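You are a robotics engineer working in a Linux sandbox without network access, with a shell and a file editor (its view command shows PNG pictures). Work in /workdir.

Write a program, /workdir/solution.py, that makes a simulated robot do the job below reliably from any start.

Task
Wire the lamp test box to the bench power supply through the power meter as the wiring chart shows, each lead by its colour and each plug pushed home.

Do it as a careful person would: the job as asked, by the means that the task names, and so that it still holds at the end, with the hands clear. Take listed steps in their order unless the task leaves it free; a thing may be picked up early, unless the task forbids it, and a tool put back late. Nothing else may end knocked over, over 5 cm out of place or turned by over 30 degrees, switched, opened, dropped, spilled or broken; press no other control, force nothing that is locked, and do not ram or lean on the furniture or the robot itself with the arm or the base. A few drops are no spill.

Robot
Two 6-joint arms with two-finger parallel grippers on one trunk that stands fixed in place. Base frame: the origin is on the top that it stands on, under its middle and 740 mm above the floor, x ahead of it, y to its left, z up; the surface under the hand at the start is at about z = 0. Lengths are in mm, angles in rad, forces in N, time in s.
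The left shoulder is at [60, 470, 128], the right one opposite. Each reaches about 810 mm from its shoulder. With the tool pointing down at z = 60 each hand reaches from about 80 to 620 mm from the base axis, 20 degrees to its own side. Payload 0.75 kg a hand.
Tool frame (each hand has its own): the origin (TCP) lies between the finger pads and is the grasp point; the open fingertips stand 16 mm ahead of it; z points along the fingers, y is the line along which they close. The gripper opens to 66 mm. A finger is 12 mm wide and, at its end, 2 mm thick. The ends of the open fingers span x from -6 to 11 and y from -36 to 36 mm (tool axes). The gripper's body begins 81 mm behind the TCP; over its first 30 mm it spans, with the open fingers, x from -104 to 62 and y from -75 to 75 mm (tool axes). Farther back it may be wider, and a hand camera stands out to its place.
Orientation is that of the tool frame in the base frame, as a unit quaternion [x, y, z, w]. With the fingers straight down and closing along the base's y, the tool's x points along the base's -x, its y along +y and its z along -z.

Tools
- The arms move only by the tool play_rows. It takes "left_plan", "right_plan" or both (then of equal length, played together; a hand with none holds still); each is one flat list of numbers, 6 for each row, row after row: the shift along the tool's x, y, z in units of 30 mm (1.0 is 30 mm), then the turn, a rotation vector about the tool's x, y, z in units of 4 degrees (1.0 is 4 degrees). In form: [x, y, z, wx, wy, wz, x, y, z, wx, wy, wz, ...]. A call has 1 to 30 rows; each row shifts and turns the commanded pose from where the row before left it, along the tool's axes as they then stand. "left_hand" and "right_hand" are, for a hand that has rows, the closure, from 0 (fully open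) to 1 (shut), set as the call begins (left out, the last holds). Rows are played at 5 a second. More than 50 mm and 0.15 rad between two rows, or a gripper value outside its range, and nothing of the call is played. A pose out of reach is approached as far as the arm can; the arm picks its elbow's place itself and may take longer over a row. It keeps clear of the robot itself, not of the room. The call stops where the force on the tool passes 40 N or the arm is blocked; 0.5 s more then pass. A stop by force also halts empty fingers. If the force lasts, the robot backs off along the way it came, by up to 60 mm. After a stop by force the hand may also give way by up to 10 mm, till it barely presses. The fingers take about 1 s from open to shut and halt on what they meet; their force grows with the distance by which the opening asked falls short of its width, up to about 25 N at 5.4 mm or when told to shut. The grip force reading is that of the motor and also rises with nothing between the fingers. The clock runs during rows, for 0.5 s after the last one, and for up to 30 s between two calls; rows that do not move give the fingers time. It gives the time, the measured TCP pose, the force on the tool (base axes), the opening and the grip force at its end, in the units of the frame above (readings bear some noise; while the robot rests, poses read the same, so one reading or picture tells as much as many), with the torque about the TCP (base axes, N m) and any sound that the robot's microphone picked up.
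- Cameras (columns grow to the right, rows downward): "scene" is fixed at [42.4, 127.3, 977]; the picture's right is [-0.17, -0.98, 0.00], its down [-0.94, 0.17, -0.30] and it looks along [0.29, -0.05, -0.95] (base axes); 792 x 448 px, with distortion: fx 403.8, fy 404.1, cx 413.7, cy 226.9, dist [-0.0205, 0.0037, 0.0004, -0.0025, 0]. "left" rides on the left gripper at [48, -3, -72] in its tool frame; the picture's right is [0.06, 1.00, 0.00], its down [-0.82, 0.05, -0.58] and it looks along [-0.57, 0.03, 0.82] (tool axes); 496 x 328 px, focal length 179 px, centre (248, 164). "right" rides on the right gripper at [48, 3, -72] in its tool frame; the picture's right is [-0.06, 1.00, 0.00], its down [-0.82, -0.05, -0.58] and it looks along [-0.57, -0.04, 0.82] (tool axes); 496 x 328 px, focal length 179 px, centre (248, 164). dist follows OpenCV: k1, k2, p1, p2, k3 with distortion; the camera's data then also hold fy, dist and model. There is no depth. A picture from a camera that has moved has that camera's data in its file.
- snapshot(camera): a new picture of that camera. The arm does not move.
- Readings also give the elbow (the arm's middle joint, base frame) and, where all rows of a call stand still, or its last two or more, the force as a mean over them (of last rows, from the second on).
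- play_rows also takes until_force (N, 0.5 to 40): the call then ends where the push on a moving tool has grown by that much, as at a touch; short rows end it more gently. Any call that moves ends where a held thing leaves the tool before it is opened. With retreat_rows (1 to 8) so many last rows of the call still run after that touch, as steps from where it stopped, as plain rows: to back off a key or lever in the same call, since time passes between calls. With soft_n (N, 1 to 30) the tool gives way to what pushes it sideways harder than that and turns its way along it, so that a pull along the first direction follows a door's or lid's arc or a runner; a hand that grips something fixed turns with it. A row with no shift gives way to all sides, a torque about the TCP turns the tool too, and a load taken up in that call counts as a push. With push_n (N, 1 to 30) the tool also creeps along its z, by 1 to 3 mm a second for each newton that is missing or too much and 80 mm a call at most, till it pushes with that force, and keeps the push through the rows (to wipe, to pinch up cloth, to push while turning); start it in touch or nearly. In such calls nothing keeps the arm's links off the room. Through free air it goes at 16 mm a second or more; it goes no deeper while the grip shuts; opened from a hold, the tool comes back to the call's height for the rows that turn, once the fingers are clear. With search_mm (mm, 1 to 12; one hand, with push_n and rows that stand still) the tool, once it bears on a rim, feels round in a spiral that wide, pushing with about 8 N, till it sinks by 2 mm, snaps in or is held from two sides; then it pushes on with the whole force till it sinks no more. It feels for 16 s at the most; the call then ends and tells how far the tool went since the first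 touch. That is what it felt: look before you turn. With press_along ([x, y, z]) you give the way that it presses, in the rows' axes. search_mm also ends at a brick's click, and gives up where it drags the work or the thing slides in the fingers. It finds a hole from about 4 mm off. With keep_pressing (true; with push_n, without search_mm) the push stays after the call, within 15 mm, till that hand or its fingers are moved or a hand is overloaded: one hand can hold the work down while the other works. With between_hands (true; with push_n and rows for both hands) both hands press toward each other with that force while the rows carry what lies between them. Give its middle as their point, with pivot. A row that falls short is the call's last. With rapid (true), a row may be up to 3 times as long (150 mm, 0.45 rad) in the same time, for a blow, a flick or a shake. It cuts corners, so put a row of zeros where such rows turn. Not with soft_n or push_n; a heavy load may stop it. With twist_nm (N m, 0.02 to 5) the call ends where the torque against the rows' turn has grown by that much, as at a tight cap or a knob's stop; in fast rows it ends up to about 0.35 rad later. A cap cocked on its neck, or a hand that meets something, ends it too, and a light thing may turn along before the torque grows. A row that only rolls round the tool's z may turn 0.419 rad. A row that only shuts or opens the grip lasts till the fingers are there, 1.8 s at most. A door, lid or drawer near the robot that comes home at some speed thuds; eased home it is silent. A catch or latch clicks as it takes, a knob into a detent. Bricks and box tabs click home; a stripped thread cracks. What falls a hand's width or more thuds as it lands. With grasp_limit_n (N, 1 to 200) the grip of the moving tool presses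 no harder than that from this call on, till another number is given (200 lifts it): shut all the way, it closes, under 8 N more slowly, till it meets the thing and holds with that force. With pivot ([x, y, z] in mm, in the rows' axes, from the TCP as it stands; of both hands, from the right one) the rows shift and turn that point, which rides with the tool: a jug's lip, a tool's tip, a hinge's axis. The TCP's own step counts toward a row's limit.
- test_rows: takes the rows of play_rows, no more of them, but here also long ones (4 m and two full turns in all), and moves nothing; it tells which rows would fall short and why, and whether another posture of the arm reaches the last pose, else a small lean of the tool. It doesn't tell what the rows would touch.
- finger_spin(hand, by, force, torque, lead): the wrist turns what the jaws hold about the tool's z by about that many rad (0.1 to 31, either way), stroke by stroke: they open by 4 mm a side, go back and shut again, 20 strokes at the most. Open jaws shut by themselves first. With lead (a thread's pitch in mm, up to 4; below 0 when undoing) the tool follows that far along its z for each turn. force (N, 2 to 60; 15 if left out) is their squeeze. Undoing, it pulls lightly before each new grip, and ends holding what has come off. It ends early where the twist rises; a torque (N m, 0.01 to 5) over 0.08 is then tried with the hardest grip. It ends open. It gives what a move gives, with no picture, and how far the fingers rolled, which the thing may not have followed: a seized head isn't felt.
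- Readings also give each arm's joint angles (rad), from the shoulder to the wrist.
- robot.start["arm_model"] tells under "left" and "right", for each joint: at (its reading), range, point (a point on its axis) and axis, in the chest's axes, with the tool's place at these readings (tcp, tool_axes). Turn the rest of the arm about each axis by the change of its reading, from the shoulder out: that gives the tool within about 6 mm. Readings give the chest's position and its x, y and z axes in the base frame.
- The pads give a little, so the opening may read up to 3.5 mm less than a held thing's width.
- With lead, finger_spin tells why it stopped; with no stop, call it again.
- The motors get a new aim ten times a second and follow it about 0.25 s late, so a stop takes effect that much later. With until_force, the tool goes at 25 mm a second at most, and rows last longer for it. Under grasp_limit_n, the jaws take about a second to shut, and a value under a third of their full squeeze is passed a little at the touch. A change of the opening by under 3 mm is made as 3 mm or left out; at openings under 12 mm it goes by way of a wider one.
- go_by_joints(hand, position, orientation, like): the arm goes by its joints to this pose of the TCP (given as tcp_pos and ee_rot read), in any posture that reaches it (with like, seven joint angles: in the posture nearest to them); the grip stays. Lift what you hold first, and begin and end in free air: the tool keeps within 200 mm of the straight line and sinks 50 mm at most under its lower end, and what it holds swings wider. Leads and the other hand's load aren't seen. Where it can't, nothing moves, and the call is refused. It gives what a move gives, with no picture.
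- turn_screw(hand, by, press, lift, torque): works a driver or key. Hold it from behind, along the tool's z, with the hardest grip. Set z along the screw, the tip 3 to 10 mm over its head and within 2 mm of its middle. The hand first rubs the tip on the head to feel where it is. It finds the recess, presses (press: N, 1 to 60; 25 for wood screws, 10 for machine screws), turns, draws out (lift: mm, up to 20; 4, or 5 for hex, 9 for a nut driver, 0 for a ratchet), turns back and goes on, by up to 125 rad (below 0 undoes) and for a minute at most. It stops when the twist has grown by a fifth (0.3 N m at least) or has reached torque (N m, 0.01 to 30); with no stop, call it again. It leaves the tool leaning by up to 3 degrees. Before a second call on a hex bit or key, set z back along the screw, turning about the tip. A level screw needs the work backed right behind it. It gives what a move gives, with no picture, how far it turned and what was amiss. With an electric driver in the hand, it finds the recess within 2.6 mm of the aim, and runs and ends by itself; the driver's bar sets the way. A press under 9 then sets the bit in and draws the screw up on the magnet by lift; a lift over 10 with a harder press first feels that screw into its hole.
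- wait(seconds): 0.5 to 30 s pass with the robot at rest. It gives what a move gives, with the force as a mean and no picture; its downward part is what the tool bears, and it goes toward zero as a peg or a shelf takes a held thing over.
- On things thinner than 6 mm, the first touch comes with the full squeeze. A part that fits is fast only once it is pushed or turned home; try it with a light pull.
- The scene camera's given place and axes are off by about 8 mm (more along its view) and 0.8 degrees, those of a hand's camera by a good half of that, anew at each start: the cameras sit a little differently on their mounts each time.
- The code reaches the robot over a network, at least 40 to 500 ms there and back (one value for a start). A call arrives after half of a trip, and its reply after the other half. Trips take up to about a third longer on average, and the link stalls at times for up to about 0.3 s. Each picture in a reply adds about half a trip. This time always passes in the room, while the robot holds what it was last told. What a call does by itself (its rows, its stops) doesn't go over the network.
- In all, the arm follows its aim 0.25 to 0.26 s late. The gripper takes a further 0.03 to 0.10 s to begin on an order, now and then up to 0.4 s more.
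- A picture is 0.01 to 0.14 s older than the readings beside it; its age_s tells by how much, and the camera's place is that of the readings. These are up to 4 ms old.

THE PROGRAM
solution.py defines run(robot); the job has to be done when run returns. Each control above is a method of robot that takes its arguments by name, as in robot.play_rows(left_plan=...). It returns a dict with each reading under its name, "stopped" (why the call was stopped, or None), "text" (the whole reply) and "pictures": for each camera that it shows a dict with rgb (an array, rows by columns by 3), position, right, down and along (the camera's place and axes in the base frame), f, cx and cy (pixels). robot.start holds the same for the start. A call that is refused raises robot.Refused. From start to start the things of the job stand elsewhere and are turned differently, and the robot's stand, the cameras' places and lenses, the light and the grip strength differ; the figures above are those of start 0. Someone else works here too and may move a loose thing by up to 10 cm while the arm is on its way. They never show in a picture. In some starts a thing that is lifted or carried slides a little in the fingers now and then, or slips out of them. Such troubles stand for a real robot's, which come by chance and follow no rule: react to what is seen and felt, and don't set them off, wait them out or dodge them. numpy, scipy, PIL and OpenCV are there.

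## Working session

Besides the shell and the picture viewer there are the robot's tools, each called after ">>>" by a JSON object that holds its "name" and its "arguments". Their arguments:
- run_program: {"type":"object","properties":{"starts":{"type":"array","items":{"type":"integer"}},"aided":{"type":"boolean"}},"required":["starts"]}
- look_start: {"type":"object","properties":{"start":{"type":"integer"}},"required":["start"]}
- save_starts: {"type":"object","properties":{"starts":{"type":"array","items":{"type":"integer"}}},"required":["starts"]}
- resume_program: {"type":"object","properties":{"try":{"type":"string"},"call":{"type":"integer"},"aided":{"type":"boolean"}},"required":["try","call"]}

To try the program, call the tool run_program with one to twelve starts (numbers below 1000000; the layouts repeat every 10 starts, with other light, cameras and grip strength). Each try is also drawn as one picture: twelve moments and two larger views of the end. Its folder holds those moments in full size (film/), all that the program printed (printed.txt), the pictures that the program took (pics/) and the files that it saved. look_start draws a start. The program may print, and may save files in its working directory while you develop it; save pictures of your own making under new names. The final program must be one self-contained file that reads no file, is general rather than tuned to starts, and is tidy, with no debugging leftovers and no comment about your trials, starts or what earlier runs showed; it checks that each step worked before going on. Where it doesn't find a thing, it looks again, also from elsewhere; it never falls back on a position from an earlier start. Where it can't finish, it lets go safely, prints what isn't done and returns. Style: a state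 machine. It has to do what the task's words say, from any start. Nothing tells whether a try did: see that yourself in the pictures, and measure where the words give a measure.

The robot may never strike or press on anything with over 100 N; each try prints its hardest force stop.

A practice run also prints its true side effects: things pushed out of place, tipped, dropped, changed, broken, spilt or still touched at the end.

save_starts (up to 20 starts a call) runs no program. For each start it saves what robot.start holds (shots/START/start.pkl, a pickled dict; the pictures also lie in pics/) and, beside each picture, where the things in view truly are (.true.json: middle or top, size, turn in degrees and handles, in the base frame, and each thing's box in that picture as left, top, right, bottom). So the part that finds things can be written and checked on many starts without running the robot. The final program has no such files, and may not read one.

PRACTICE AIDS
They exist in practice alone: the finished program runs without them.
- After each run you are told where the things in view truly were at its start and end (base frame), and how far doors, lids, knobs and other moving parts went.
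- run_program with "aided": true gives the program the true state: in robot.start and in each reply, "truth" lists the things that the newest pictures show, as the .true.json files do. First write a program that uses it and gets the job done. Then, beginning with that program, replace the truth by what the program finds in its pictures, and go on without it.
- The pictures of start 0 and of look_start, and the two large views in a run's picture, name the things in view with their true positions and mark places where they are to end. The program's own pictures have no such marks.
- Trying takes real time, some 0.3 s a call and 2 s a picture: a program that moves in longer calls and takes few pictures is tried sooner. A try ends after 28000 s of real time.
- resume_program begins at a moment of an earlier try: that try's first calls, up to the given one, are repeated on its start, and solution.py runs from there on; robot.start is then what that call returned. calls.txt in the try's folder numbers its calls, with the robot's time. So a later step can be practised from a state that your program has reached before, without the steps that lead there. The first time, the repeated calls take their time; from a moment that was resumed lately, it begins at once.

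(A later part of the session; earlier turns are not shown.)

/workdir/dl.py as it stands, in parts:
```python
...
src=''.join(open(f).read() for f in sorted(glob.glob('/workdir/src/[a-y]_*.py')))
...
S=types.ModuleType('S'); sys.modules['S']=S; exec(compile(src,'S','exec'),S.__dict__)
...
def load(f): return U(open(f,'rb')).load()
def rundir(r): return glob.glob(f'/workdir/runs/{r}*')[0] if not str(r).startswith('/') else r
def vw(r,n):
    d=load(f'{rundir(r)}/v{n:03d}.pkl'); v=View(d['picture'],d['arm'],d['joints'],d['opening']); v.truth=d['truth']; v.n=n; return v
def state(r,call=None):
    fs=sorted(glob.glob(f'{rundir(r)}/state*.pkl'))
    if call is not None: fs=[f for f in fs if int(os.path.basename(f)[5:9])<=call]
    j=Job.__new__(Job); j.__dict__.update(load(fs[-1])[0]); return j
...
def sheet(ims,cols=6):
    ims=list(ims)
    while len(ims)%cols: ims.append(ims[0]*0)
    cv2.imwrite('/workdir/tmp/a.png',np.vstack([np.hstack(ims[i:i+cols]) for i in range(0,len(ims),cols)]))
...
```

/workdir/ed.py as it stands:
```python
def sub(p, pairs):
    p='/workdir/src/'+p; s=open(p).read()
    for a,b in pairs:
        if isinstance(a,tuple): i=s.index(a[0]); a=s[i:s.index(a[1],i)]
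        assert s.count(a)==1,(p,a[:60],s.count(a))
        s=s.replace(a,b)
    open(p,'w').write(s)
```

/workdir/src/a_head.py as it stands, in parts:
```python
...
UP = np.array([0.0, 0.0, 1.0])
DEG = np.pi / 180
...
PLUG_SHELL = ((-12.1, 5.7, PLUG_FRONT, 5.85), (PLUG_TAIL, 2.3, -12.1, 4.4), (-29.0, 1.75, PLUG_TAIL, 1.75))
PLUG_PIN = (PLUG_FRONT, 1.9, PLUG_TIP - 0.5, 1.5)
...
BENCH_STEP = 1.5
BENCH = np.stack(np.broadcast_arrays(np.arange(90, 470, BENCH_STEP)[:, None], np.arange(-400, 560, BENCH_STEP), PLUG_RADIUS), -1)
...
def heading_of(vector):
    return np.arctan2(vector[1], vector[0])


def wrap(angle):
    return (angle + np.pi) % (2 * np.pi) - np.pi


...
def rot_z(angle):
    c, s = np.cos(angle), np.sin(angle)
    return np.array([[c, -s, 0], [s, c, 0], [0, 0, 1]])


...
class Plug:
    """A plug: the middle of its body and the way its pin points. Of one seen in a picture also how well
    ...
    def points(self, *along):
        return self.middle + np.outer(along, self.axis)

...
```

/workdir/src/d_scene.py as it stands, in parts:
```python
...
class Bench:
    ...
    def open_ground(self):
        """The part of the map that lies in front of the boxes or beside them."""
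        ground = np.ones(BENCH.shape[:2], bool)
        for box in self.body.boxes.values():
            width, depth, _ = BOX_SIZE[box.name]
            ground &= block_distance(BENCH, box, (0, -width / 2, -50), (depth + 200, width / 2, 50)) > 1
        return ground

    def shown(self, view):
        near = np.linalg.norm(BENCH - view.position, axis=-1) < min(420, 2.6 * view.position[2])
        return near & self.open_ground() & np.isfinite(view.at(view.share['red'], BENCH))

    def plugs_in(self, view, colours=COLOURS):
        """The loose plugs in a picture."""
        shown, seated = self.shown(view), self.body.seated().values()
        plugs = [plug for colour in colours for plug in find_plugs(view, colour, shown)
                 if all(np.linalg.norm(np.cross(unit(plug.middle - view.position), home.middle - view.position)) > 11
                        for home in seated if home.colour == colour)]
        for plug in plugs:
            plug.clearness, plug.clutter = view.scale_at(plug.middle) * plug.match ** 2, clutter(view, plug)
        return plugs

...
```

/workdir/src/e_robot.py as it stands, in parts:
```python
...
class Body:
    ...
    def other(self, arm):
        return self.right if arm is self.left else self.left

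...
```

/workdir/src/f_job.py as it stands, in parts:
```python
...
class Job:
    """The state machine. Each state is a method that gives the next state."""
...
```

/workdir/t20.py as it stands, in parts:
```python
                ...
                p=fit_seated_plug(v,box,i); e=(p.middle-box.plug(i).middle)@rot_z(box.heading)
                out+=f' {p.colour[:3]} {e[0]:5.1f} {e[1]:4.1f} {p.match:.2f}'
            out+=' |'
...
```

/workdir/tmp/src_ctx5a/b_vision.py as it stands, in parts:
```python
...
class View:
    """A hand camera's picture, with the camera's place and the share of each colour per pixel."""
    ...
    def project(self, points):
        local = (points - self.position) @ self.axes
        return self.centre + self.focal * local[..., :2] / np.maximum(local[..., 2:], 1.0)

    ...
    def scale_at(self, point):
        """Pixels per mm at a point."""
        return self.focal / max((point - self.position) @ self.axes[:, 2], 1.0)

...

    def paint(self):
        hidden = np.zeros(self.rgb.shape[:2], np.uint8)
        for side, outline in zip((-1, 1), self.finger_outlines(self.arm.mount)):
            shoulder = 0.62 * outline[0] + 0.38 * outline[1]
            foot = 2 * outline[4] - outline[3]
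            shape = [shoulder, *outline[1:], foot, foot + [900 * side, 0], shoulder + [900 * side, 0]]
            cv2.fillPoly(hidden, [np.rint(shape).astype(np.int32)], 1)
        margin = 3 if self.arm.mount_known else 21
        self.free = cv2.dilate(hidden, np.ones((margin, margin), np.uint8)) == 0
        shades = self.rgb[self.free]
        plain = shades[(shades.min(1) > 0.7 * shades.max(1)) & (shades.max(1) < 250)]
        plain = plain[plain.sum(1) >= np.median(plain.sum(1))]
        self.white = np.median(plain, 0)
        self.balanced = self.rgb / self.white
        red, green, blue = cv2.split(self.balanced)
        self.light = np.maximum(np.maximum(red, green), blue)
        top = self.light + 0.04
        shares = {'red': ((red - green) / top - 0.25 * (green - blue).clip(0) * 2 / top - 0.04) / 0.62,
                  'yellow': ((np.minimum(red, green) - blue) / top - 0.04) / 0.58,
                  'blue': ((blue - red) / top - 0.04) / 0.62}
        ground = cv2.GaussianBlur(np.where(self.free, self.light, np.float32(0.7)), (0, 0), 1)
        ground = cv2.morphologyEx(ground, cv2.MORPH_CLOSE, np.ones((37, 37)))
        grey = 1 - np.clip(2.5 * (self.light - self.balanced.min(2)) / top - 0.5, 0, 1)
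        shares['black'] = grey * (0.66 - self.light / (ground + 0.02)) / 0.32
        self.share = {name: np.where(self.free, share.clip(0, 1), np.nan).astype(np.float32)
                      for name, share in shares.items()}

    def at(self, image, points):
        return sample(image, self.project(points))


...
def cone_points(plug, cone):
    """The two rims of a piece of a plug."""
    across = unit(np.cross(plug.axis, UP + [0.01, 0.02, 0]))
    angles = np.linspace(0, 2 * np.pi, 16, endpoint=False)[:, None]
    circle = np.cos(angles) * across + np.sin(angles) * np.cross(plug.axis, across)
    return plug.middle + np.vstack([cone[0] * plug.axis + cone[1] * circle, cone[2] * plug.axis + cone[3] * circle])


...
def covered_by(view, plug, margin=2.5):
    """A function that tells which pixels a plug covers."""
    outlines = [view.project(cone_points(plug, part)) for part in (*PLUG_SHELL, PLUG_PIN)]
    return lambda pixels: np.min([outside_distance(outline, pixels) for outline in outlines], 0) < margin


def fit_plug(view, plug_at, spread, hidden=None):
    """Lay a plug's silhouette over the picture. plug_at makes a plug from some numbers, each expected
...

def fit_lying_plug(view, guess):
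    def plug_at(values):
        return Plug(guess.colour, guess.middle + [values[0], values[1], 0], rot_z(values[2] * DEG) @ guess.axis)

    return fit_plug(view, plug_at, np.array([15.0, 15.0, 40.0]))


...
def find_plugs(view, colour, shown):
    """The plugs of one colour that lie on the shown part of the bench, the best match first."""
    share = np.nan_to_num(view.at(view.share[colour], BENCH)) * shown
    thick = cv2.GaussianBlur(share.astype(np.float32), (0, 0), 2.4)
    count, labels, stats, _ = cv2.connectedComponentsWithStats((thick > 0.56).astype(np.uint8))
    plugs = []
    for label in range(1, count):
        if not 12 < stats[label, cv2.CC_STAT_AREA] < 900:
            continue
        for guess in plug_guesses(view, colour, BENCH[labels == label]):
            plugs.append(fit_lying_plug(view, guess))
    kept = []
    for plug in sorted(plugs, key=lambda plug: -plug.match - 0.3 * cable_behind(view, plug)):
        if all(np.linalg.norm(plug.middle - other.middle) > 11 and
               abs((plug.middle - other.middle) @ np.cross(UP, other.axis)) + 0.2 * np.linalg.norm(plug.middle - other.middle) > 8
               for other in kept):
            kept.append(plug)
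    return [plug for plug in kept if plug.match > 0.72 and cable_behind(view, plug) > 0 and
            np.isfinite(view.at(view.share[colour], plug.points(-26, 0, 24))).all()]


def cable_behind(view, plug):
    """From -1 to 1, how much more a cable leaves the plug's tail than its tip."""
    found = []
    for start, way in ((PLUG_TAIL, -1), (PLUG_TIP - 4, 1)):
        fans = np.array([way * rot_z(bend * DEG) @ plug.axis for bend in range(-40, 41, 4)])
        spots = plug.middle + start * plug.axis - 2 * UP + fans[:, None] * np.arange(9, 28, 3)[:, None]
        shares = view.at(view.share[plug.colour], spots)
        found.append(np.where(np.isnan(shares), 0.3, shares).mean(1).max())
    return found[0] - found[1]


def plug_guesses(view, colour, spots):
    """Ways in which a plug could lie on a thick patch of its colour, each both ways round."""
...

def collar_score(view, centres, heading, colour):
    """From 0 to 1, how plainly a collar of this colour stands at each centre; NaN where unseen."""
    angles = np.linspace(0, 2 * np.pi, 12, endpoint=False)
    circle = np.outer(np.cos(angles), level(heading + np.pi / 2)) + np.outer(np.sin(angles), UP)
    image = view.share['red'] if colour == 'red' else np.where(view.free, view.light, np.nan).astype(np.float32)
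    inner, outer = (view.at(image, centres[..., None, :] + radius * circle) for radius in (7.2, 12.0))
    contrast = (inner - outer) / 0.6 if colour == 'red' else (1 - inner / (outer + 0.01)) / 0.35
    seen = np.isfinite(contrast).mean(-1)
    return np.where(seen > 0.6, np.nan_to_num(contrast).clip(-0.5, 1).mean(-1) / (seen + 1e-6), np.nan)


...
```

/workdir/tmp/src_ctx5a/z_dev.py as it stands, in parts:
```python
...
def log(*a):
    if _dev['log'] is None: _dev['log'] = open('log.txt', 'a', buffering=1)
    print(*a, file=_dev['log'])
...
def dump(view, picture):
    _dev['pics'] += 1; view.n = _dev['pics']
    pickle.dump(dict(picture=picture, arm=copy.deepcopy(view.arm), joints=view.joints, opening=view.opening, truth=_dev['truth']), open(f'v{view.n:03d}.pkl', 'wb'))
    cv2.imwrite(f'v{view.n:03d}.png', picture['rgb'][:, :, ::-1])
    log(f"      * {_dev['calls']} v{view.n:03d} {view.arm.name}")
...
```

```bash
cd /workdir && cat src/c_arm.py; ls runs | tr '\n' ' ' | cut -c1-1500; du -sh runs; df -h /workdir | tail -1
```

```text
# -------------------------------------------------------------------------------------- arms

UPPER_ARM, ELBOW_BEND, FOREARM, WRIST_TO_TCP = np.hypot(300, 60), np.arctan2(60, 300), 300.0, 199.8
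JOINT_LOW = np.array([-3.0, -1.75, 0.52, -2.9, 0.25, -2.95])
JOINT_HIGH = np.array([3.0, 1.17, 2.75, 2.9, 2.12, 2.95])
STIFFNESS = np.array([72.0, 260.0, 250.0, 60.0, 160.0, 40.0])  # of the joints' servos, N m / rad
STICTION = np.array([3.0, 7.0, 7.0, 1.5, 1.5, 3.0]) / 1000  # how far a joint stops short of its aim
SLACK = np.array([12.0, 26.0, 24.0, 22.0, 18.0, 20.0]) / 1000  # the most that a free joint rests off its aim
TRUNK = np.array([(40, 0, height, 25) for height in range(20, 420, 30)], float)  # as balls (x, y, z, radius)


def stance(position, heading, tilt, lean=0.0):
    """A pose of the tool: its place, and the three angles of tool_axes."""
    return np.r_[position, heading, tilt, lean]


def raised(pose, height):
    return pose + [0, 0, height, 0, 0, 0]


def turned_about(pose, pivot, heading, tilt):
    """A pose whose heading and tilt are changed by turning about a point."""
    angles = pose[3:] + [heading, tilt, 0]
    return stance(pivot + tool_axes(*angles) @ tool_axes(*pose[3:]).T @ (pose[:3] - pivot), *angles)


def hand_balls(opening):
    """The hand as balls (x, y, z, radius) in tool axes; the first six are its fingertips."""
    half = opening / 2
    balls = [(x, side * (half + 1), 14, 2) for x in (-1, 2.5, 6) for side in (-1, 1)]
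    for side in (-1, 1):
        for z, thick, width in ((2, 4, 8), (-12, 7, 12), (-27, 10, 17), (-44, 13, 23), (-64, 13, 25)):
            balls += [(1 + x * max(width - thick, 0), side * (half + thick + 1), z, thick + 1) for x in (-1, 1)]
    balls += [(x, y, -94, 16) for x in (-24, 14) for y in (-63, -38, -13, 13, 38, 63)]
    balls += [(48, 0, -80, 17), (-52, 0, -122, 26), (-10, 0, -130, 38), (0, 0, -170, 46), (0, 0, -210, 48)]
    balls += [(-84, y, z, 22) for y in (-11, 11) for z in (-100, -120)]
    return np.array(balls, float)


def block_distance(points, box, low, high):
    local = (points - box.foot) @ rot_z(box.heading)
    beyond = np.maximum(np.array(low) - local, local - np.array(high))
    return np.linalg.norm(beyond.clip(0), axis=-1) + beyond.max(-1).clip(None, 0)


def box_distance(points, box):
    width, depth, height = BOX_SIZE[box.name]
    distance = block_distance(points, box, (0, -width / 2, -50), (depth, width / 2, height))
    if box.name == 'supply':
        knobs = block_distance(points, box, (-13, -55, 63), (0, -31, 117))
        distance = np.minimum(distance, knobs)
    return distance


def ball_gap(first, second):
    return (np.linalg.norm(first[:, None, :3] - second[:, :3], axis=-1) - first[:, None, 3] - second[:, 3]).min()


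class Arm:
    """One arm. Joint angles are as the motors read them; poses are where the tool truly is."""

    def __init__(self, name, reading):
        self.name = name
        self.side = 1 if name == 'left' else -1
        self.shoulder = np.array([60.0, 470.0 * self.side, 128.0])
        self.offsets = np.zeros(6)
        self.read(reading)
        picture = reading['pictures'][name]
        axes = Rotation.from_quat(reading[name + '_ee_rot']).as_matrix()
        given = axes.T @ np.column_stack([picture['right'], picture['down'], picture['along']])
        self.mount = axes.T @ (np.array(picture['position']) - reading[name + '_tcp_pos'])
        self.mount_axes = Rotation.from_matrix(given).as_matrix()
        self.mount_known = False
        self.mount_turn = np.zeros(3)
        self.aim, self.lag, self.way = self.joints.copy(), np.zeros(6), np.zeros(6)
        self.closure = 0.0

    def read(self, reading):
        self.joints = np.delete(np.array(reading[self.name + '_joint angles'], float), 2)
        self.opening = float(reading[self.name + '_width'])
        self.force = np.array(reading.get(self.name + '_mean force', reading[self.name + '_force']), float)

    def let_go(self):
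        """The robot has given up its aim, and holds the arm where it stands."""
        self.aim, self.lag, self.way = self.joints.copy(), np.zeros(6), np.zeros(6)

    def chain(self, angles):
        """The tool's place and axes, the elbow, the wrist, and the joints' axes."""
        way = -self.side
        waist = rot_z(way * angles[0])
        elbow = self.shoulder + UPPER_ARM * waist @ rot_y(angles[1] + ELBOW_BEND) @ UP
        forearm = waist @ rot_y(angles[1] + angles[2])
        wrist = elbow + FOREARM * forearm[:, 2]
        rolled = forearm @ rot_z(way * angles[3])
        axes = rolled @ rot_y(angles[4]) @ rot_z(way * angles[5])
        pivots = np.array([way * UP, waist[:, 1], waist[:, 1], way * forearm[:, 2], rolled[:, 1], way * axes[:, 2]])
        return wrist + WRIST_TO_TCP * axes[:, 2], axes, elbow, wrist, pivots

    def tool(self, joints=None):
        return self.chain((self.joints if joints is None else joints) + self.offsets)[:2]

    def pose(self):
        position, axes = self.tool()
        best = Rotation.from_matrix(axes @ rot_y(np.pi).T).as_euler('ZXY')
        return stance(position, best[0], -best[2], best[1])

    def camera(self, joints):
        position, axes = self.tool(joints)
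        return position + axes @ self.mount, axes @ self.mount_axes @ turn(self.mount_turn)

    def joints_for(self, pose):
        """The joint angles of a pose; None if it is out of reach."""
        way, axes = -self.side, tool_axes(*pose[3:])
        wrist = pose[:3] - WRIST_TO_TCP * axes[:, 2] - self.shoulder
        cosine = (wrist @ wrist - UPPER_ARM ** 2 - FOREARM ** 2) / (2 * UPPER_ARM * FOREARM)
        if abs(cosine) >= 1:
            return None
        bend, azimuth = np.arccos(cosine), heading_of(wrist)
        upper = np.arctan2(np.hypot(*wrist[:2]), wrist[2]) - np.arctan2(FOREARM * np.sin(bend), UPPER_ARM + FOREARM * cosine)
        hand = (rot_z(azimuth) @ rot_y(upper + bend)).T @ axes
        return np.array([way * azimuth, upper - ELBOW_BEND, bend + ELBOW_BEND, way * np.arctan2(hand[1, 2], hand[0, 2]),
                         np.arccos(hand[2, 2]), way * np.arctan2(hand[2, 1], -hand[2, 0])]) - self.offsets

    def room(self, pose):
        """How far a pose keeps from the joints' limits (below 0: out of reach)."""
        joints = self.joints_for(pose)
        return -1.0 if joints is None else min((joints - JOINT_LOW).min(), (JOINT_HIGH - joints).min())

    def bracing(self, joints, force, point):
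        """How far the aims must lead the joints for the soft servos to put a force on a point."""
        _, _, elbow, wrist, pivots = self.chain(joints + self.offsets)
        origins = np.array([self.shoulder, self.shoulder, elbow, wrist, wrist, wrist])
        return np.cross(pivots, point - origins) @ force / 1000 / STIFFNESS

    def rows(self, aims):
        """The plan that carries the commanded pose from the present aim through these."""
        poses = [self.chain(aim)[:2] for aim in [self.aim, *aims]]
        rows = [np.r_[axes.T @ (goal - position) / 30, turn_between(axes, goal_axes) / (4 * DEG)]
                for (position, axes), (goal, goal_axes) in zip(poses, poses[1:])]
        return {self.name + '_plan': np.concatenate(rows).tolist()}

    def balls(self, joints, opening):
        """The hand and the forearm as balls (x, y, z, radius)."""
        position, axes, elbow, wrist, _ = self.chain(joints + self.offsets)
        hand = hand_balls(opening)
        hand[:, :3] = position + hand[:, :3] @ axes.T
        forearm = np.linspace(wrist, elbow, 7)[1:]
        return np.vstack([hand, np.column_stack([forearm, np.full(6, 42.0)])])

    def line(self, start, end, step):
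        """Joint angles along a straight move, short enough for one row each; None if out of reach."""
        start, end = start.copy(), end.copy()
        for pose in (start, end):
            outward = heading_of(pose[:3] - WRIST_TO_TCP * tool_axes(*pose[3:])[:, 2] - self.shoulder)
            pose[3] = outward + wrap(pose[3] - outward)
        change = end - start
        count = int(np.ceil(max(np.linalg.norm(change[:3]) / step, np.linalg.norm(change[3:]) / min(0.11, step / 200), 1)))
        path = [self.joints_for(start + change * k / count) for k in range(count + 1)]
        if any(joints is None for joints in path) or np.abs(np.diff(path, axis=0)).max() > 0.5:
            return None
        inside = (np.array(path[1:]) > JOINT_LOW - 0.05) & (np.array(path[1:]) < JOINT_HIGH + 0.05)
        return path[1:] if inside[len(inside) // 4:].all() else None
002_start0 003_start0 004_start0 005_start0 006_start0 006_start7 007_start0 008_start0 009_start0 010_start0 011_start1 011_start12 011_start3 011_start4 011_start6 011_start9 012_start0 013_start0 014_start0 015_start0 016_start0 017_start0 018_start0 019_start0 020_start1 020_start2 020_start3 020_start4 020_start5 020_start9 021_start10 021_start11 021_start13 021_start14 021_start15 021_start16 021_start17 021_start18 021_start19 021_start22 022_start15 023_start15 024_start15 025_start20 025_start21 025_start23 025_start24 025_start25 025_start26 025_start27 025_start28 025_start29 025_start32 026_start32 027_start32 028_start32 029_start30 029_start31 029_start33 029_start34 029_start35 029_start36 029_start37 029_start38 029_start39 029_start42 
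11G	runs
/dev/vda        252G   12G   70G  15% /
```

```bash
cd /workdir && cp -r src tmp/src_ctx6a && cat > t30.py <<'E'
"""recall / false positives of plugs_in over the open-finger views of some runs"""
from dl import *
import re,multiprocessing as mp
S.VERBOSE[0]=0
def views_of(r):
    out=[];call=0;st=''
    for l in open(rundir(r)+'/log.txt'):
        if l.startswith('== '): st=l.split()[1]; call=int(l.split()[3])
        if l.startswith('      * ') and st in('find_plugs','pick'): out.append((r,call,int(l.split()[2][1:]),st))
    return out
def one(a):
    r,call,n,st=a; j=state(r,call); v=vw(r,n); ps=j.bench.plugs_in(v); shown=j.bench.shown(v)
    T=[(t['name'].split()[0],np.array(t['centre'],float)) for t in v.truth or [] if 'banana plug' in t['name']]
    res=[]
    for p in ps:
        d=min([np.linalg.norm((c-p.middle-2.5*p.axis)[:2]) for k,c in T if k==p.colour and c[2]<20] or [99])
        if d>11: res.append(('FP',r,n,p.colour,p.middle[:2].round(),round(p.match,2),round(d)))
    for k,c in T:
        ij=np.rint((c[:2]-BENCH[0,0,:2])/BENCH_STEP).astype(int)
        if c[2]<15 and (ij>20).all() and ij[0]<shown.shape[0]-20 and ij[1]<shown.shape[1]-20 and shown[ij[0]-18:ij[0]+19,ij[1]-18:ij[1]+19].all():
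            ok=[p for p in ps if p.colour==k and np.linalg.norm((c-p.middle-2.5*p.axis)[:2])<11]
            near=min([np.linalg.norm(c-c2) for k2,c2 in T if k2==k and c2 is not c] or [99])
            res.append(('ok' if ok else 'MISS',r,n,k,c[:2],round(near),round(v.scale_at(c),1)))
    return res
if __name__=='__main__':
    A=[a for r in sys.argv[1:] for a in views_of(r)]
    R=[x for res in mp.Pool(2).map(one,A) for x in res]
    pickle.dump(R,open('tmp/t30.pkl','wb'))
    print(len(A),{k:sum(x[0]==k for x in R) for k in('ok','MISS','FP')},'touching',{k:sum(x[0]==k and x[5]<24 for x in R) for k in('ok','MISS')})
    for k in('FP','MISS'):
        G={}
        for x in R:
            if x[0]==k: G.setdefault((x[1][-7:],x[3],*(np.round(x[4]/25)*25).astype(int).tolist()),[]).append((x[2],x[5]))
        for g,l in G.items(): print(k,g,len(l),l[:3])
E
time python t30.py 029_start39 025_start32 029_start33 029_start35 029_start36 2>&1 | cut -c1-120 | tail -70
```

```text
351 {'ok': 388, 'MISS': 57, 'FP': 8} touching {'ok': 57, 'MISS': 56}
FP ('start39', 'yellow', 400, -100) 1 [(38, 0.81)]
FP ('start39', 'yellow', 400, -75) 1 [(40, 0.73)]
FP ('start39', 'black', 150, 500) 2 [(118, 0.72), (153, 0.75)]
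FP ('start39', 'black', 375, -75) 1 [(172, 0.74)]
FP ('start32', 'yellow', 175, 25) 1 [(149, 0.79)]
FP ('start36', 'black', 225, 200) 2 [(21, 0.78), (32, 0.74)]
MISS ('start39', 'black', 300, 200) 49 [(75, 18), (84, 19), (88, 14)]
MISS ('start39', 'black', 325, 200) 3 [(75, 18), (77, 18), (84, 19)]
MISS ('start39', 'black', 300, 225) 3 [(88, 14), (92, 14), (102, 14)]
MISS ('start32', 'blue', 250, -100) 1 [(69, 21)]
MISS ('start33', 'black', 175, 250) 1 [(35, 77)]
real	1m52.020s
user	3m29.691s
sys	0m2.157s
```

```bash
cd /workdir && python - <<'E'
from ed import sub
sub('b_vision.py', [
("""def fit_lying_plug(view, guess):
    def plug_at(values):
        return Plug(guess.colour, guess.middle + [values[0], values[1], 0], rot_z(values[2] * DEG) @ guess.axis)

    return fit_plug(view, plug_at, np.array([15.0, 15.0, 40.0]))
""",
'''def fit_lying_plug(view, guess, neighbour=None):
    def plug_at(values):
        return Plug(guess.colour, guess.middle + [values[0], values[1], 0], rot_z(values[2] * DEG) @ guess.axis)

    return fit_plug(view, plug_at, np.array([15.0, 15.0, 40.0]), neighbour and covered_by(view, neighbour, 1.5))


def fit_pair(view, first, second):
    """Two plugs of one colour that lie close together, each fitted with the other one masked."""
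    for _ in range(2):
        second = fit_lying_plug(view, second, first)
        first = fit_lying_plug(view, first, second)
    return first, second


def apart(plug, other):
    """Whether two sightings leave room for each other."""
    offset = plug.middle - other.middle
    return np.linalg.norm(offset) > 10.5 and abs(offset @ np.cross(UP, other.axis)) + 0.2 * np.linalg.norm(offset) > 8
'''),
(("""    plugs = []
    for label in range(1, count):""", """def cable_behind(view, plug):"""),
'''    def merit(plug):
        return plug.match + 0.3 * cable_behind(view, plug)

    plugs = []
    for label in range(1, count):
        if 12 < stats[label, cv2.CC_STAT_AREA] < 900:
            guesses = plug_guesses(view, colour, BENCH[labels == label])
            fits = [fit_lying_plug(view, guess) for guess in guesses]
            if len(guesses) > 2 and max(plug.match for plug in fits) < 0.88:
                pairs = [fit_pair(view, first, second) for first in guesses[:2] for second in guesses[2:4]]
                fits += max((pair for pair in pairs if apart(*pair)), key=lambda pair: sum(map(merit, pair)), default=[])
            plugs += fits
    kept = []
    for plug in sorted(plugs, key=merit, reverse=True):
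        if all(apart(plug, other) for other in kept):
            kept.append(plug)
    return [plug for plug in kept if plug.match > 0.72 and cable_behind(view, plug) > 0 and
            np.isfinite(view.at(view.share[colour], plug.points(-26, 0, 24))).all()]


'''),
])
sub('d_scene.py', [
('''        """The part of the map that lies in front of the boxes or beside them."""
        ground = np.ones(BENCH.shape[:2], bool)
''','''        """The part of the map that lies in front of the boxes or beside them, and off the arms' feet."""
        ground = np.all([np.linalg.norm((BENCH - arm.shoulder)[..., :2], axis=-1) > 125 for arm in (self.body.left, self.body.right)], 0)
'''),
('''home.middle - view.position)) > 11
                        for home in seated if home.colour == colour)]''','''home.middle - view.position)) > 15
                        for home in seated if colour in (home.colour, 'black'))]'''),
])
E
cat ed.py; sed -n '/^def find_plugs/,/^def cable_behind/p' src/b_vision.py | head -12; time python t30.py 029_start39 025_start32 029_start36 2>&1 | cut -c1-120 | tail -30
```

```text
def sub(p, pairs):
    p='/workdir/src/'+p; s=open(p).read()
    for a,b in pairs:
        if isinstance(a,tuple): i=s.index(a[0]); a=s[i:s.index(a[1],i)]
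        assert s.count(a)==1,(p,a[:60],s.count(a))
        s=s.replace(a,b)
    open(p,'w').write(s)
def find_plugs(view, colour, shown):
    """The plugs of one colour that lie on the shown part of the bench, the best match first."""
    share = np.nan_to_num(view.at(view.share[colour], BENCH)) * shown
    thick = cv2.GaussianBlur(share.astype(np.float32), (0, 0), 2.4)
    count, labels, stats, _ = cv2.connectedComponentsWithStats((thick > 0.56).astype(np.uint8))
    def merit(plug):
        return plug.match + 0.3 * cable_behind(view, plug)

    plugs = []
    for label in range(1, count):
        if 12 < stats[label, cv2.CC_STAT_AREA] < 900:
            guesses = plug_guesses(view, colour, BENCH[labels == label])
261 {'ok': 267, 'MISS': 24, 'FP': 6} touching {'ok': 89, 'MISS': 24}
FP ('start39', 'yellow', 400, -75) 1 [(40, 0.89)]
FP ('start39', 'yellow', 400, -50) 1 [(41, 0.81)]
FP ('start39', 'black', 375, -75) 1 [(172, 0.74)]
FP ('start32', 'yellow', 175, 25) 1 [(149, 0.79)]
FP ('start36', 'black', 225, 200) 2 [(21, 0.78), (32, 0.74)]
MISS ('start39', 'black', 300, 200) 23 [(114, 13), (114, 13), (120, 13)]
MISS ('start32', 'blue', 250, -100) 1 [(69, 21)]
real	2m15.918s
user	4m23.644s
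sys	0m2.397s
```

```bash
cd /workdir && cat > t31.py <<'E'
from dl import *
import pickle
S.VERBOSE[0]=0
R=pickle.load(open('tmp/t30.pkl','rb'))
print(sorted({x[2] for x in R if x[0]=='MISS'}))
def zoom(v,c,plugs,k=4):
    u=v.project(np.array(c,float)); M=np.array([[k,0,160-k*u[0]],[0,k,160-k*u[1]]])
    im=cv2.warpAffine((255*(v.rgb[:,:,::-1]/255)**.6).astype(np.uint8),M,(320,320),flags=cv2.INTER_CUBIC)
    for p in plugs:
        for cone in (PLUG_SHELL[0],PLUG_SHELL[1],PLUG_PIN):
            P=v.project(cone_points(p,cone)); P=P[cv2.convexHull(P.astype(np.float32),returnPoints=False).ravel()]
            for q in P: cv2.circle(im,tuple(np.rint(((q-u)*k+160)*4).astype(int).tolist()),3,(0,255,0),-1,cv2.LINE_AA,2)
    cv2.putText(im,f'v{v.n} '+' '.join(f'{p.match:.2f}' for p in plugs),(4,312),0,.55,(255,0,255),1); return im
if __name__=='__main__':
  ims=[]
  for r,n,c,col in [('029_start39',n,(300,200,6),'black') for n in (92,112,114,120,121,145,146,155,195)]+[('029_start39',172,(384,-85,6),'black'),('029_start39',40,(395,-80,6),'yellow'),('029_start36',21,(225,200,6),'black')]:
    call=[int(l.split()[1]) for l in open(rundir(r)+'/log.txt') if l.startswith('      * ') and l.split()[2]==f'v{n:03d}'][0]
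    j=state(r,call); v=vw(r,n); ims.append(zoom(v,c,[p for p in j.bench.plugs_in(v,[col]) if np.linalg.norm(p.middle-c)<50]))
  sheet(ims,4)
E
python t31.py
```

```text
[69, 114, 120, 124, 125, 129, 145, 149, 159, 163, 180, 187, 195, 198]
```

View /workdir/tmp/a.png

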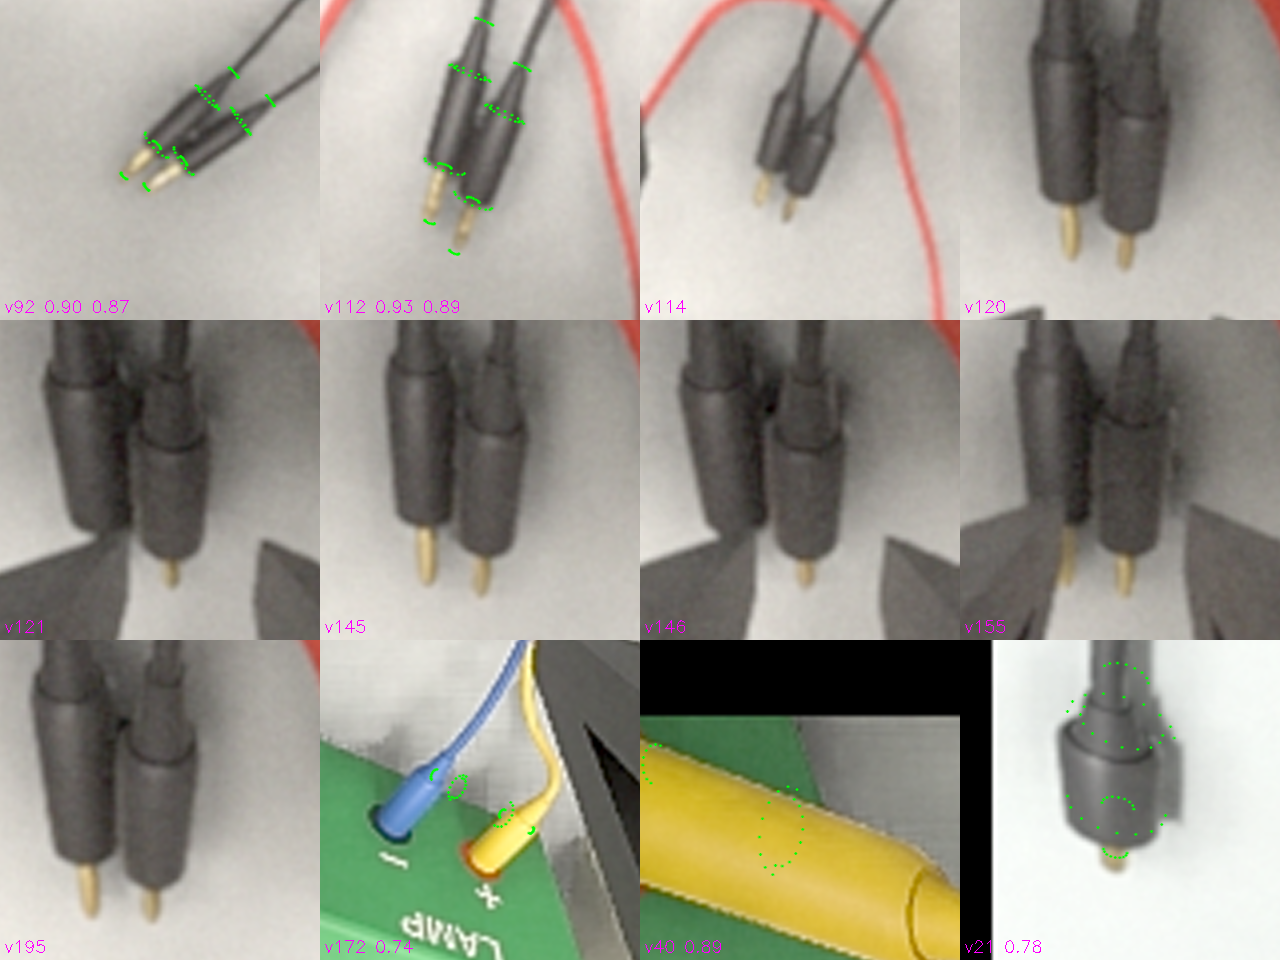

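```bash
cd /workdir && cat > t32.py <<'E'
from dl import *
S.VERBOSE[0]=0
ims=[]
for n in (114,120,145,195,129,155):
    r='029_start39'; call=[int(l.split()[1]) for l in open(rundir(r)+'/log.txt') if l.startswith('      * ') and l.split()[2]==f'v{n:03d}'][0]
    j=state(r,call); view=vw(r,n); colour='black'; shown=j.bench.shown(view)
    share = np.nan_to_num(view.at(view.share[colour], BENCH)) * shown
    thick = cv2.GaussianBlur(share.astype(np.float32), (0, 0), 2.4)
    count, labels, stats, _ = cv2.connectedComponentsWithStats((thick > 0.56).astype(np.uint8))
    i,k=140,400
    ims.append(cv2.resize((np.dstack([share[i-40:i+40,k-40:k+40]]*3)*255).astype(np.uint8),None,fx=3,fy=3))
    for label in range(1,count):
        sp=BENCH[labels==label]
        if np.linalg.norm(sp.mean(0)-[300,200,6])<40:
            g=plug_guesses(view,colour,sp); f=[fit_lying_plug(view,x) for x in g]
            sh=lambda p:(*p.middle[:2].round().astype(int),round(heading_of(p.axis)/DEG),round(p.match,2))
            print(n,len(sp),[sh(p) for p in g[::2]],'\n    ',[sh(p) for p in f])
            if len(g)>2: print('    ',[[sh(p) for p in fit_pair(view,a,b)] for a in g[:2] for b in g[2:4]])
sheet(ims,6)
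E
python t32.py
```

```text
114 342 [(302, 196, 37, 0.0), (294, 203, 158, 0.0)] 
     [(299, 197, 23, 0.54), (296, 197, -159, 0.54), (291, 205, 157, 0.53), (296, 203, -23, 0.61)]
     [[(297, 195, -3, 0.59), (291, 206, 160, 0.6)], [(297, 194, -3, 0.56), (294, 205, -21, 0.7)], [(291, 195, 180, 0.59), (290, 206, 160, 0.59)], [(291, 195, 178, 0.58), (294, 205, -21, 0.71)]]
120 267 [(304, 196, 30, 0.0), (294, 202, 158, 0.0)] 
     [(304, 197, 26, 0.5), (302, 197, -158, 0.52), (294, 203, 156, 0.48), (294, 200, -31, 0.61)]
     [[(305, 195, 14, 0.38), (293, 203, 157, 0.5)], [(304, 197, 22, 0.39), (292, 199, -33, 0.66)], [(302, 196, -165, 0.37), (294, 204, 158, 0.5)], [(301, 197, -161, 0.37), (293, 199, -33, 0.64)]]
145 264 [(304, 196, 23, 0.0), (282, 203, 37, 0.0)] 
     [(302, 196, 17, 0.5), (300, 196, -163, 0.51), (285, 203, 31, 0.45), (283, 202, -147, 0.49)]
     [[(302, 196, 14, 0.59), (287, 203, 25, 0.49)], [(301, 196, 10, 0.63), (283, 201, -152, 0.54)], [(301, 195, -163, 0.6), (287, 203, 25, 0.48)], [(301, 196, -164, 0.59), (283, 201, -152, 0.53)]]
195 142 [(306, 191, 37, 0.0), (280, 197, 7, 0.0)] 
     [(308, 193, 39, 0.43), (307, 193, -145, 0.48), (282, 197, -2, 0.42), (285, 197, -179, 0.46)]
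     [[(308, 194, 42, 0.43), (277, 198, -6, 0.5)], [(308, 194, 39, 0.38), (284, 197, -176, 0.5)], [(307, 194, -146, 0.47), (277, 198, -6, 0.5)], [(308, 193, -147, 0.45), (284, 197, -174, 0.5)]]
129 338 [(302, 196, 45, 0.0), (294, 203, 165, 0.0)] 
     [(300, 197, 34, 0.51), (297, 196, -149, 0.52), (291, 204, 159, 0.5), (297, 203, -21, 0.64)]
     [[(301, 197, 15, 0.55), (288, 205, 174, 0.49)], [(300, 196, 13, 0.49), (295, 204, -20, 0.68)], [(294, 194, -165, 0.59), (288, 205, 175, 0.49)], [(294, 194, -165, 0.52), (294, 204, -20, 0.69)]]
155 233 [(297, 198, 158, 0.0), (309, 204, 68, 0.0)] 
     [(295, 201, 153, 0.51), (297, 200, -26, 0.61), (310, 204, 61, 0.57), (307, 199, -121, 0.65)]
     [[(293, 199, 148, 0.49), (314, 209, 54, 0.57)], [(293, 199, 148, 0.51), (313, 208, -128, 0.58)], [(294, 199, -31, 0.66), (314, 209, 54, 0.57)], [(295, 199, -31, 0.68), (314, 208, -128, 0.55)]]
```

View /workdir/tmp/a.png

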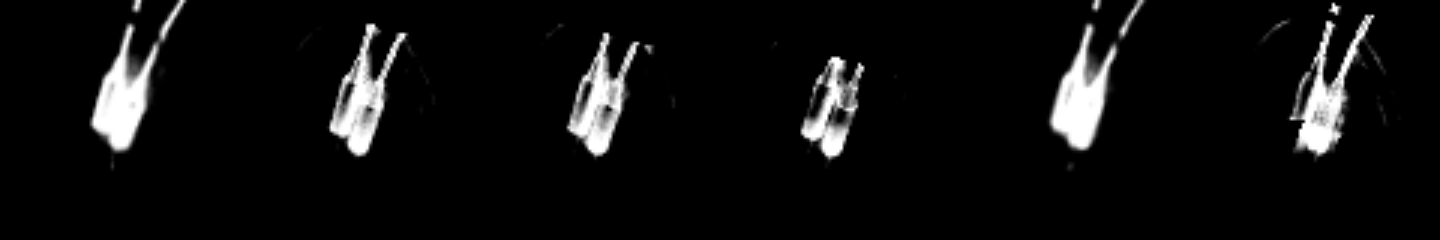

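```bash
cd /workdir && python - <<'E'
from ed import sub
sub('b_vision.py', [
("""        ground = cv2.morphologyEx(ground, cv2.MORPH_CLOSE, np.ones((37, 37)))
""","""        span = max(37, int(23 * self.focal / self.position[2]) | 1)  # wider than two plugs
        ground = cv2.morphologyEx(ground, cv2.MORPH_CLOSE, np.ones((span, span)))
"""),
("""    count, labels, stats, _ = cv2.connectedComponentsWithStats((thick > 0.56).astype(np.uint8))
    def merit""","""    count, labels, stats, _ = cv2.connectedComponentsWithStats((thick > 0.56).astype(np.uint8))

    def merit"""),
(("""            guesses = plug_guesses(view, colour, BENCH[labels == label])
            fits""","""            plugs += fits"""),
"""            spots = BENCH[labels == label]
            guesses = plug_guesses(view, colour, spots)
            fits = [fit_lying_plug(view, guess) for guess in guesses]
            if len(guesses) > 2 and max(plug.match for plug in fits) < 0.88:
                pairs = [fit_pair(view, *pair) for pair in (*itertools.product(guesses[:2], guesses[2:4]), *pair_guesses(colour, spots))]
                fits += max((pair for pair in pairs if apart(*pair)), key=lambda pair: sum(map(merit, pair)), default=[])
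"""),
("""def collar_score(view""",'''def pair_guesses(colour, spots):
    """Two plugs side by side on a broad patch, pointing one way along it or the other."""
    middle = spots.mean(0)
    axis = np.linalg.svd(spots - middle, full_matrices=False)[2][0]
    return [[Plug(colour, middle + 4 * way + side * np.cross(UP, way), way) for side in (-6.5, 6.5)] for way in (axis, -axis)]


def collar_score(view'''),
])
sub('d_scene.py', [
("""home.middle - view.position)) > 15
                        for home in seated if colour in (home.colour, 'black'))]""","""home.middle - view.position)) > 18
                        for home in seated if colour in (home.colour, 'black'))]"""),
])
E
python - <<'E'
import sys; sys.path.insert(0,'/workdir')
from dl import *
for n in (114,120,121): v=vw('029_start39',n); print(v.position.round(), 23*v.focal/v.position[2], v.scale_at(np.array([300,200,6.])))
E
python t31.py
```

```text
[189. 220. 226.] 18.232543367147468 0.7388801810223138
[222. 225. 121.] 33.99807636112409 1.379792680593168
[225. 230.  93.] 44.216833335927184 1.576730356765432
[69, 114, 120, 124, 125, 129, 145, 149, 159, 163, 180, 187, 195, 198]
```

View /workdir/tmp/a.png

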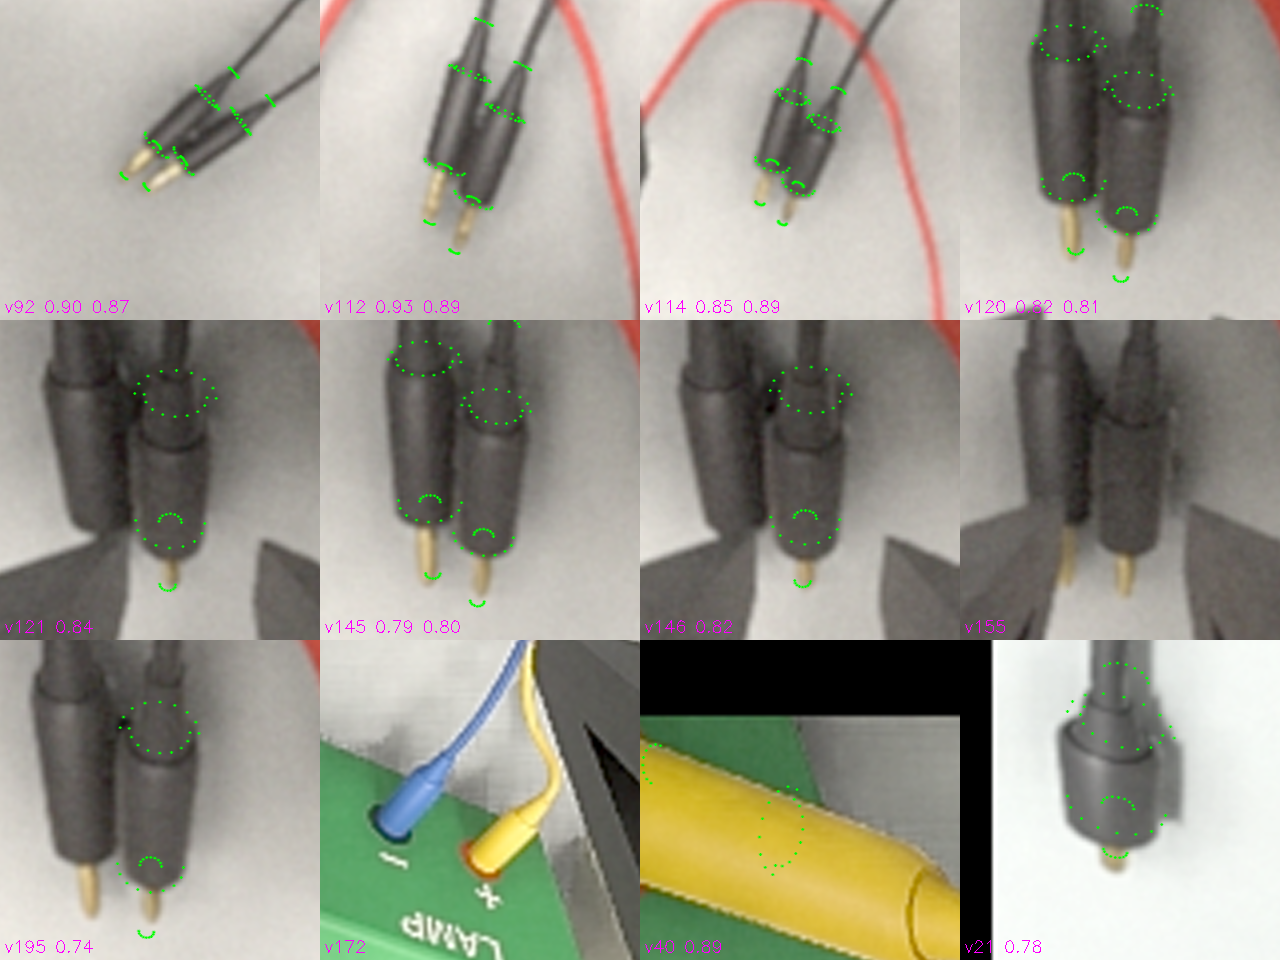

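```bash
cd /workdir && cat > t33.py <<'E'
from dl import *
import dl,re,multiprocessing as mp,inspect
S.VERBOSE[0]=0
def picks(r):
    out=[];call=0;st='';cur=[];col=''
    for l in open(rundir(r)+'/log.txt'):
        if l.startswith('move '): col=l.split()[1]
        if l.startswith('== '):
            if st=='pick' and len(cur)==2 and pc=='black': out.append((r,pcall,cur))
            st=l.split()[1]; call=int(l.split()[3]); cur=[]; pc=col; pcall=call
        if l.startswith('      * ') and st=='pick': cur.append(int(l.split()[2][1:]))
    return out
import textwrap
base=dl.src[dl.src.index('    def paint(self):'):dl.src.index('    def at(self, image')]
def one(a):
    r,call,ns=a; j=Job.__new__(Job); j.__dict__.update(load(f'{rundir(r)}/state{call:04d}_pick.pkl')[0]); res=[]
    for k in (0,23,30,36):
        d={}; exec(textwrap.dedent(base.replace('23 * self.focal',f'{k} * self.focal')),S.__dict__,d); S.View.paint=d['paint']
        p=j.move.plug; ps=[]
        for n in ns: p=fit_lying_plug(vw(r,n),p); ps.append(p)
        e=(ps[1].middle-ps[0].middle)@rot_z(heading_of(p.axis))
        res.append([ps[0].match,ps[1].match,e[0],e[1],wrap(heading_of(ps[1].axis)-heading_of(ps[0].axis))/DEG])
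    return res
A=[a for d in sorted(glob.glob('runs/02[59]_*')) for a in picks(os.path.basename(d))]
R=np.array(mp.Pool(2).map(one,A)); print(len(A))
for k in range(4): print(k,'mean',R[:,k].mean(0).round(2),'sd',R[:,k].std(0).round(2),'min',np.sort(R[:,k,:2],0)[:5].T.round(2).tolist())
E
python t33.py
```

```text
67
0 mean [ 0.95  0.93 -0.2  -0.04 -0.08] sd [0.08 0.09 0.99 0.44 0.53] min [[0.65, 0.66, 0.66, 0.72, 0.77], [0.59, 0.6, 0.6, 0.72, 0.72]]
1 mean [ 0.95  0.93 -0.67 -0.03 -0.16] sd [0.08 0.08 1.18 0.43 0.63] min [[0.65, 0.66, 0.66, 0.72, 0.77], [0.62, 0.68, 0.69, 0.72, 0.75]]
2 mean [ 0.95  0.92 -1.04 -0.01 -0.15] sd [0.08 0.1  1.42 0.43 0.66] min [[0.67, 0.7, 0.72, 0.73, 0.74], [0.57, 0.61, 0.64, 0.69, 0.74]]
3 mean [ 0.94  0.91 -1.15 -0.   -0.17] sd [0.09 0.11 1.5  0.43 0.68] min [[0.6, 0.66, 0.67, 0.7, 0.72], [0.56, 0.6, 0.62, 0.64, 0.65]]
```

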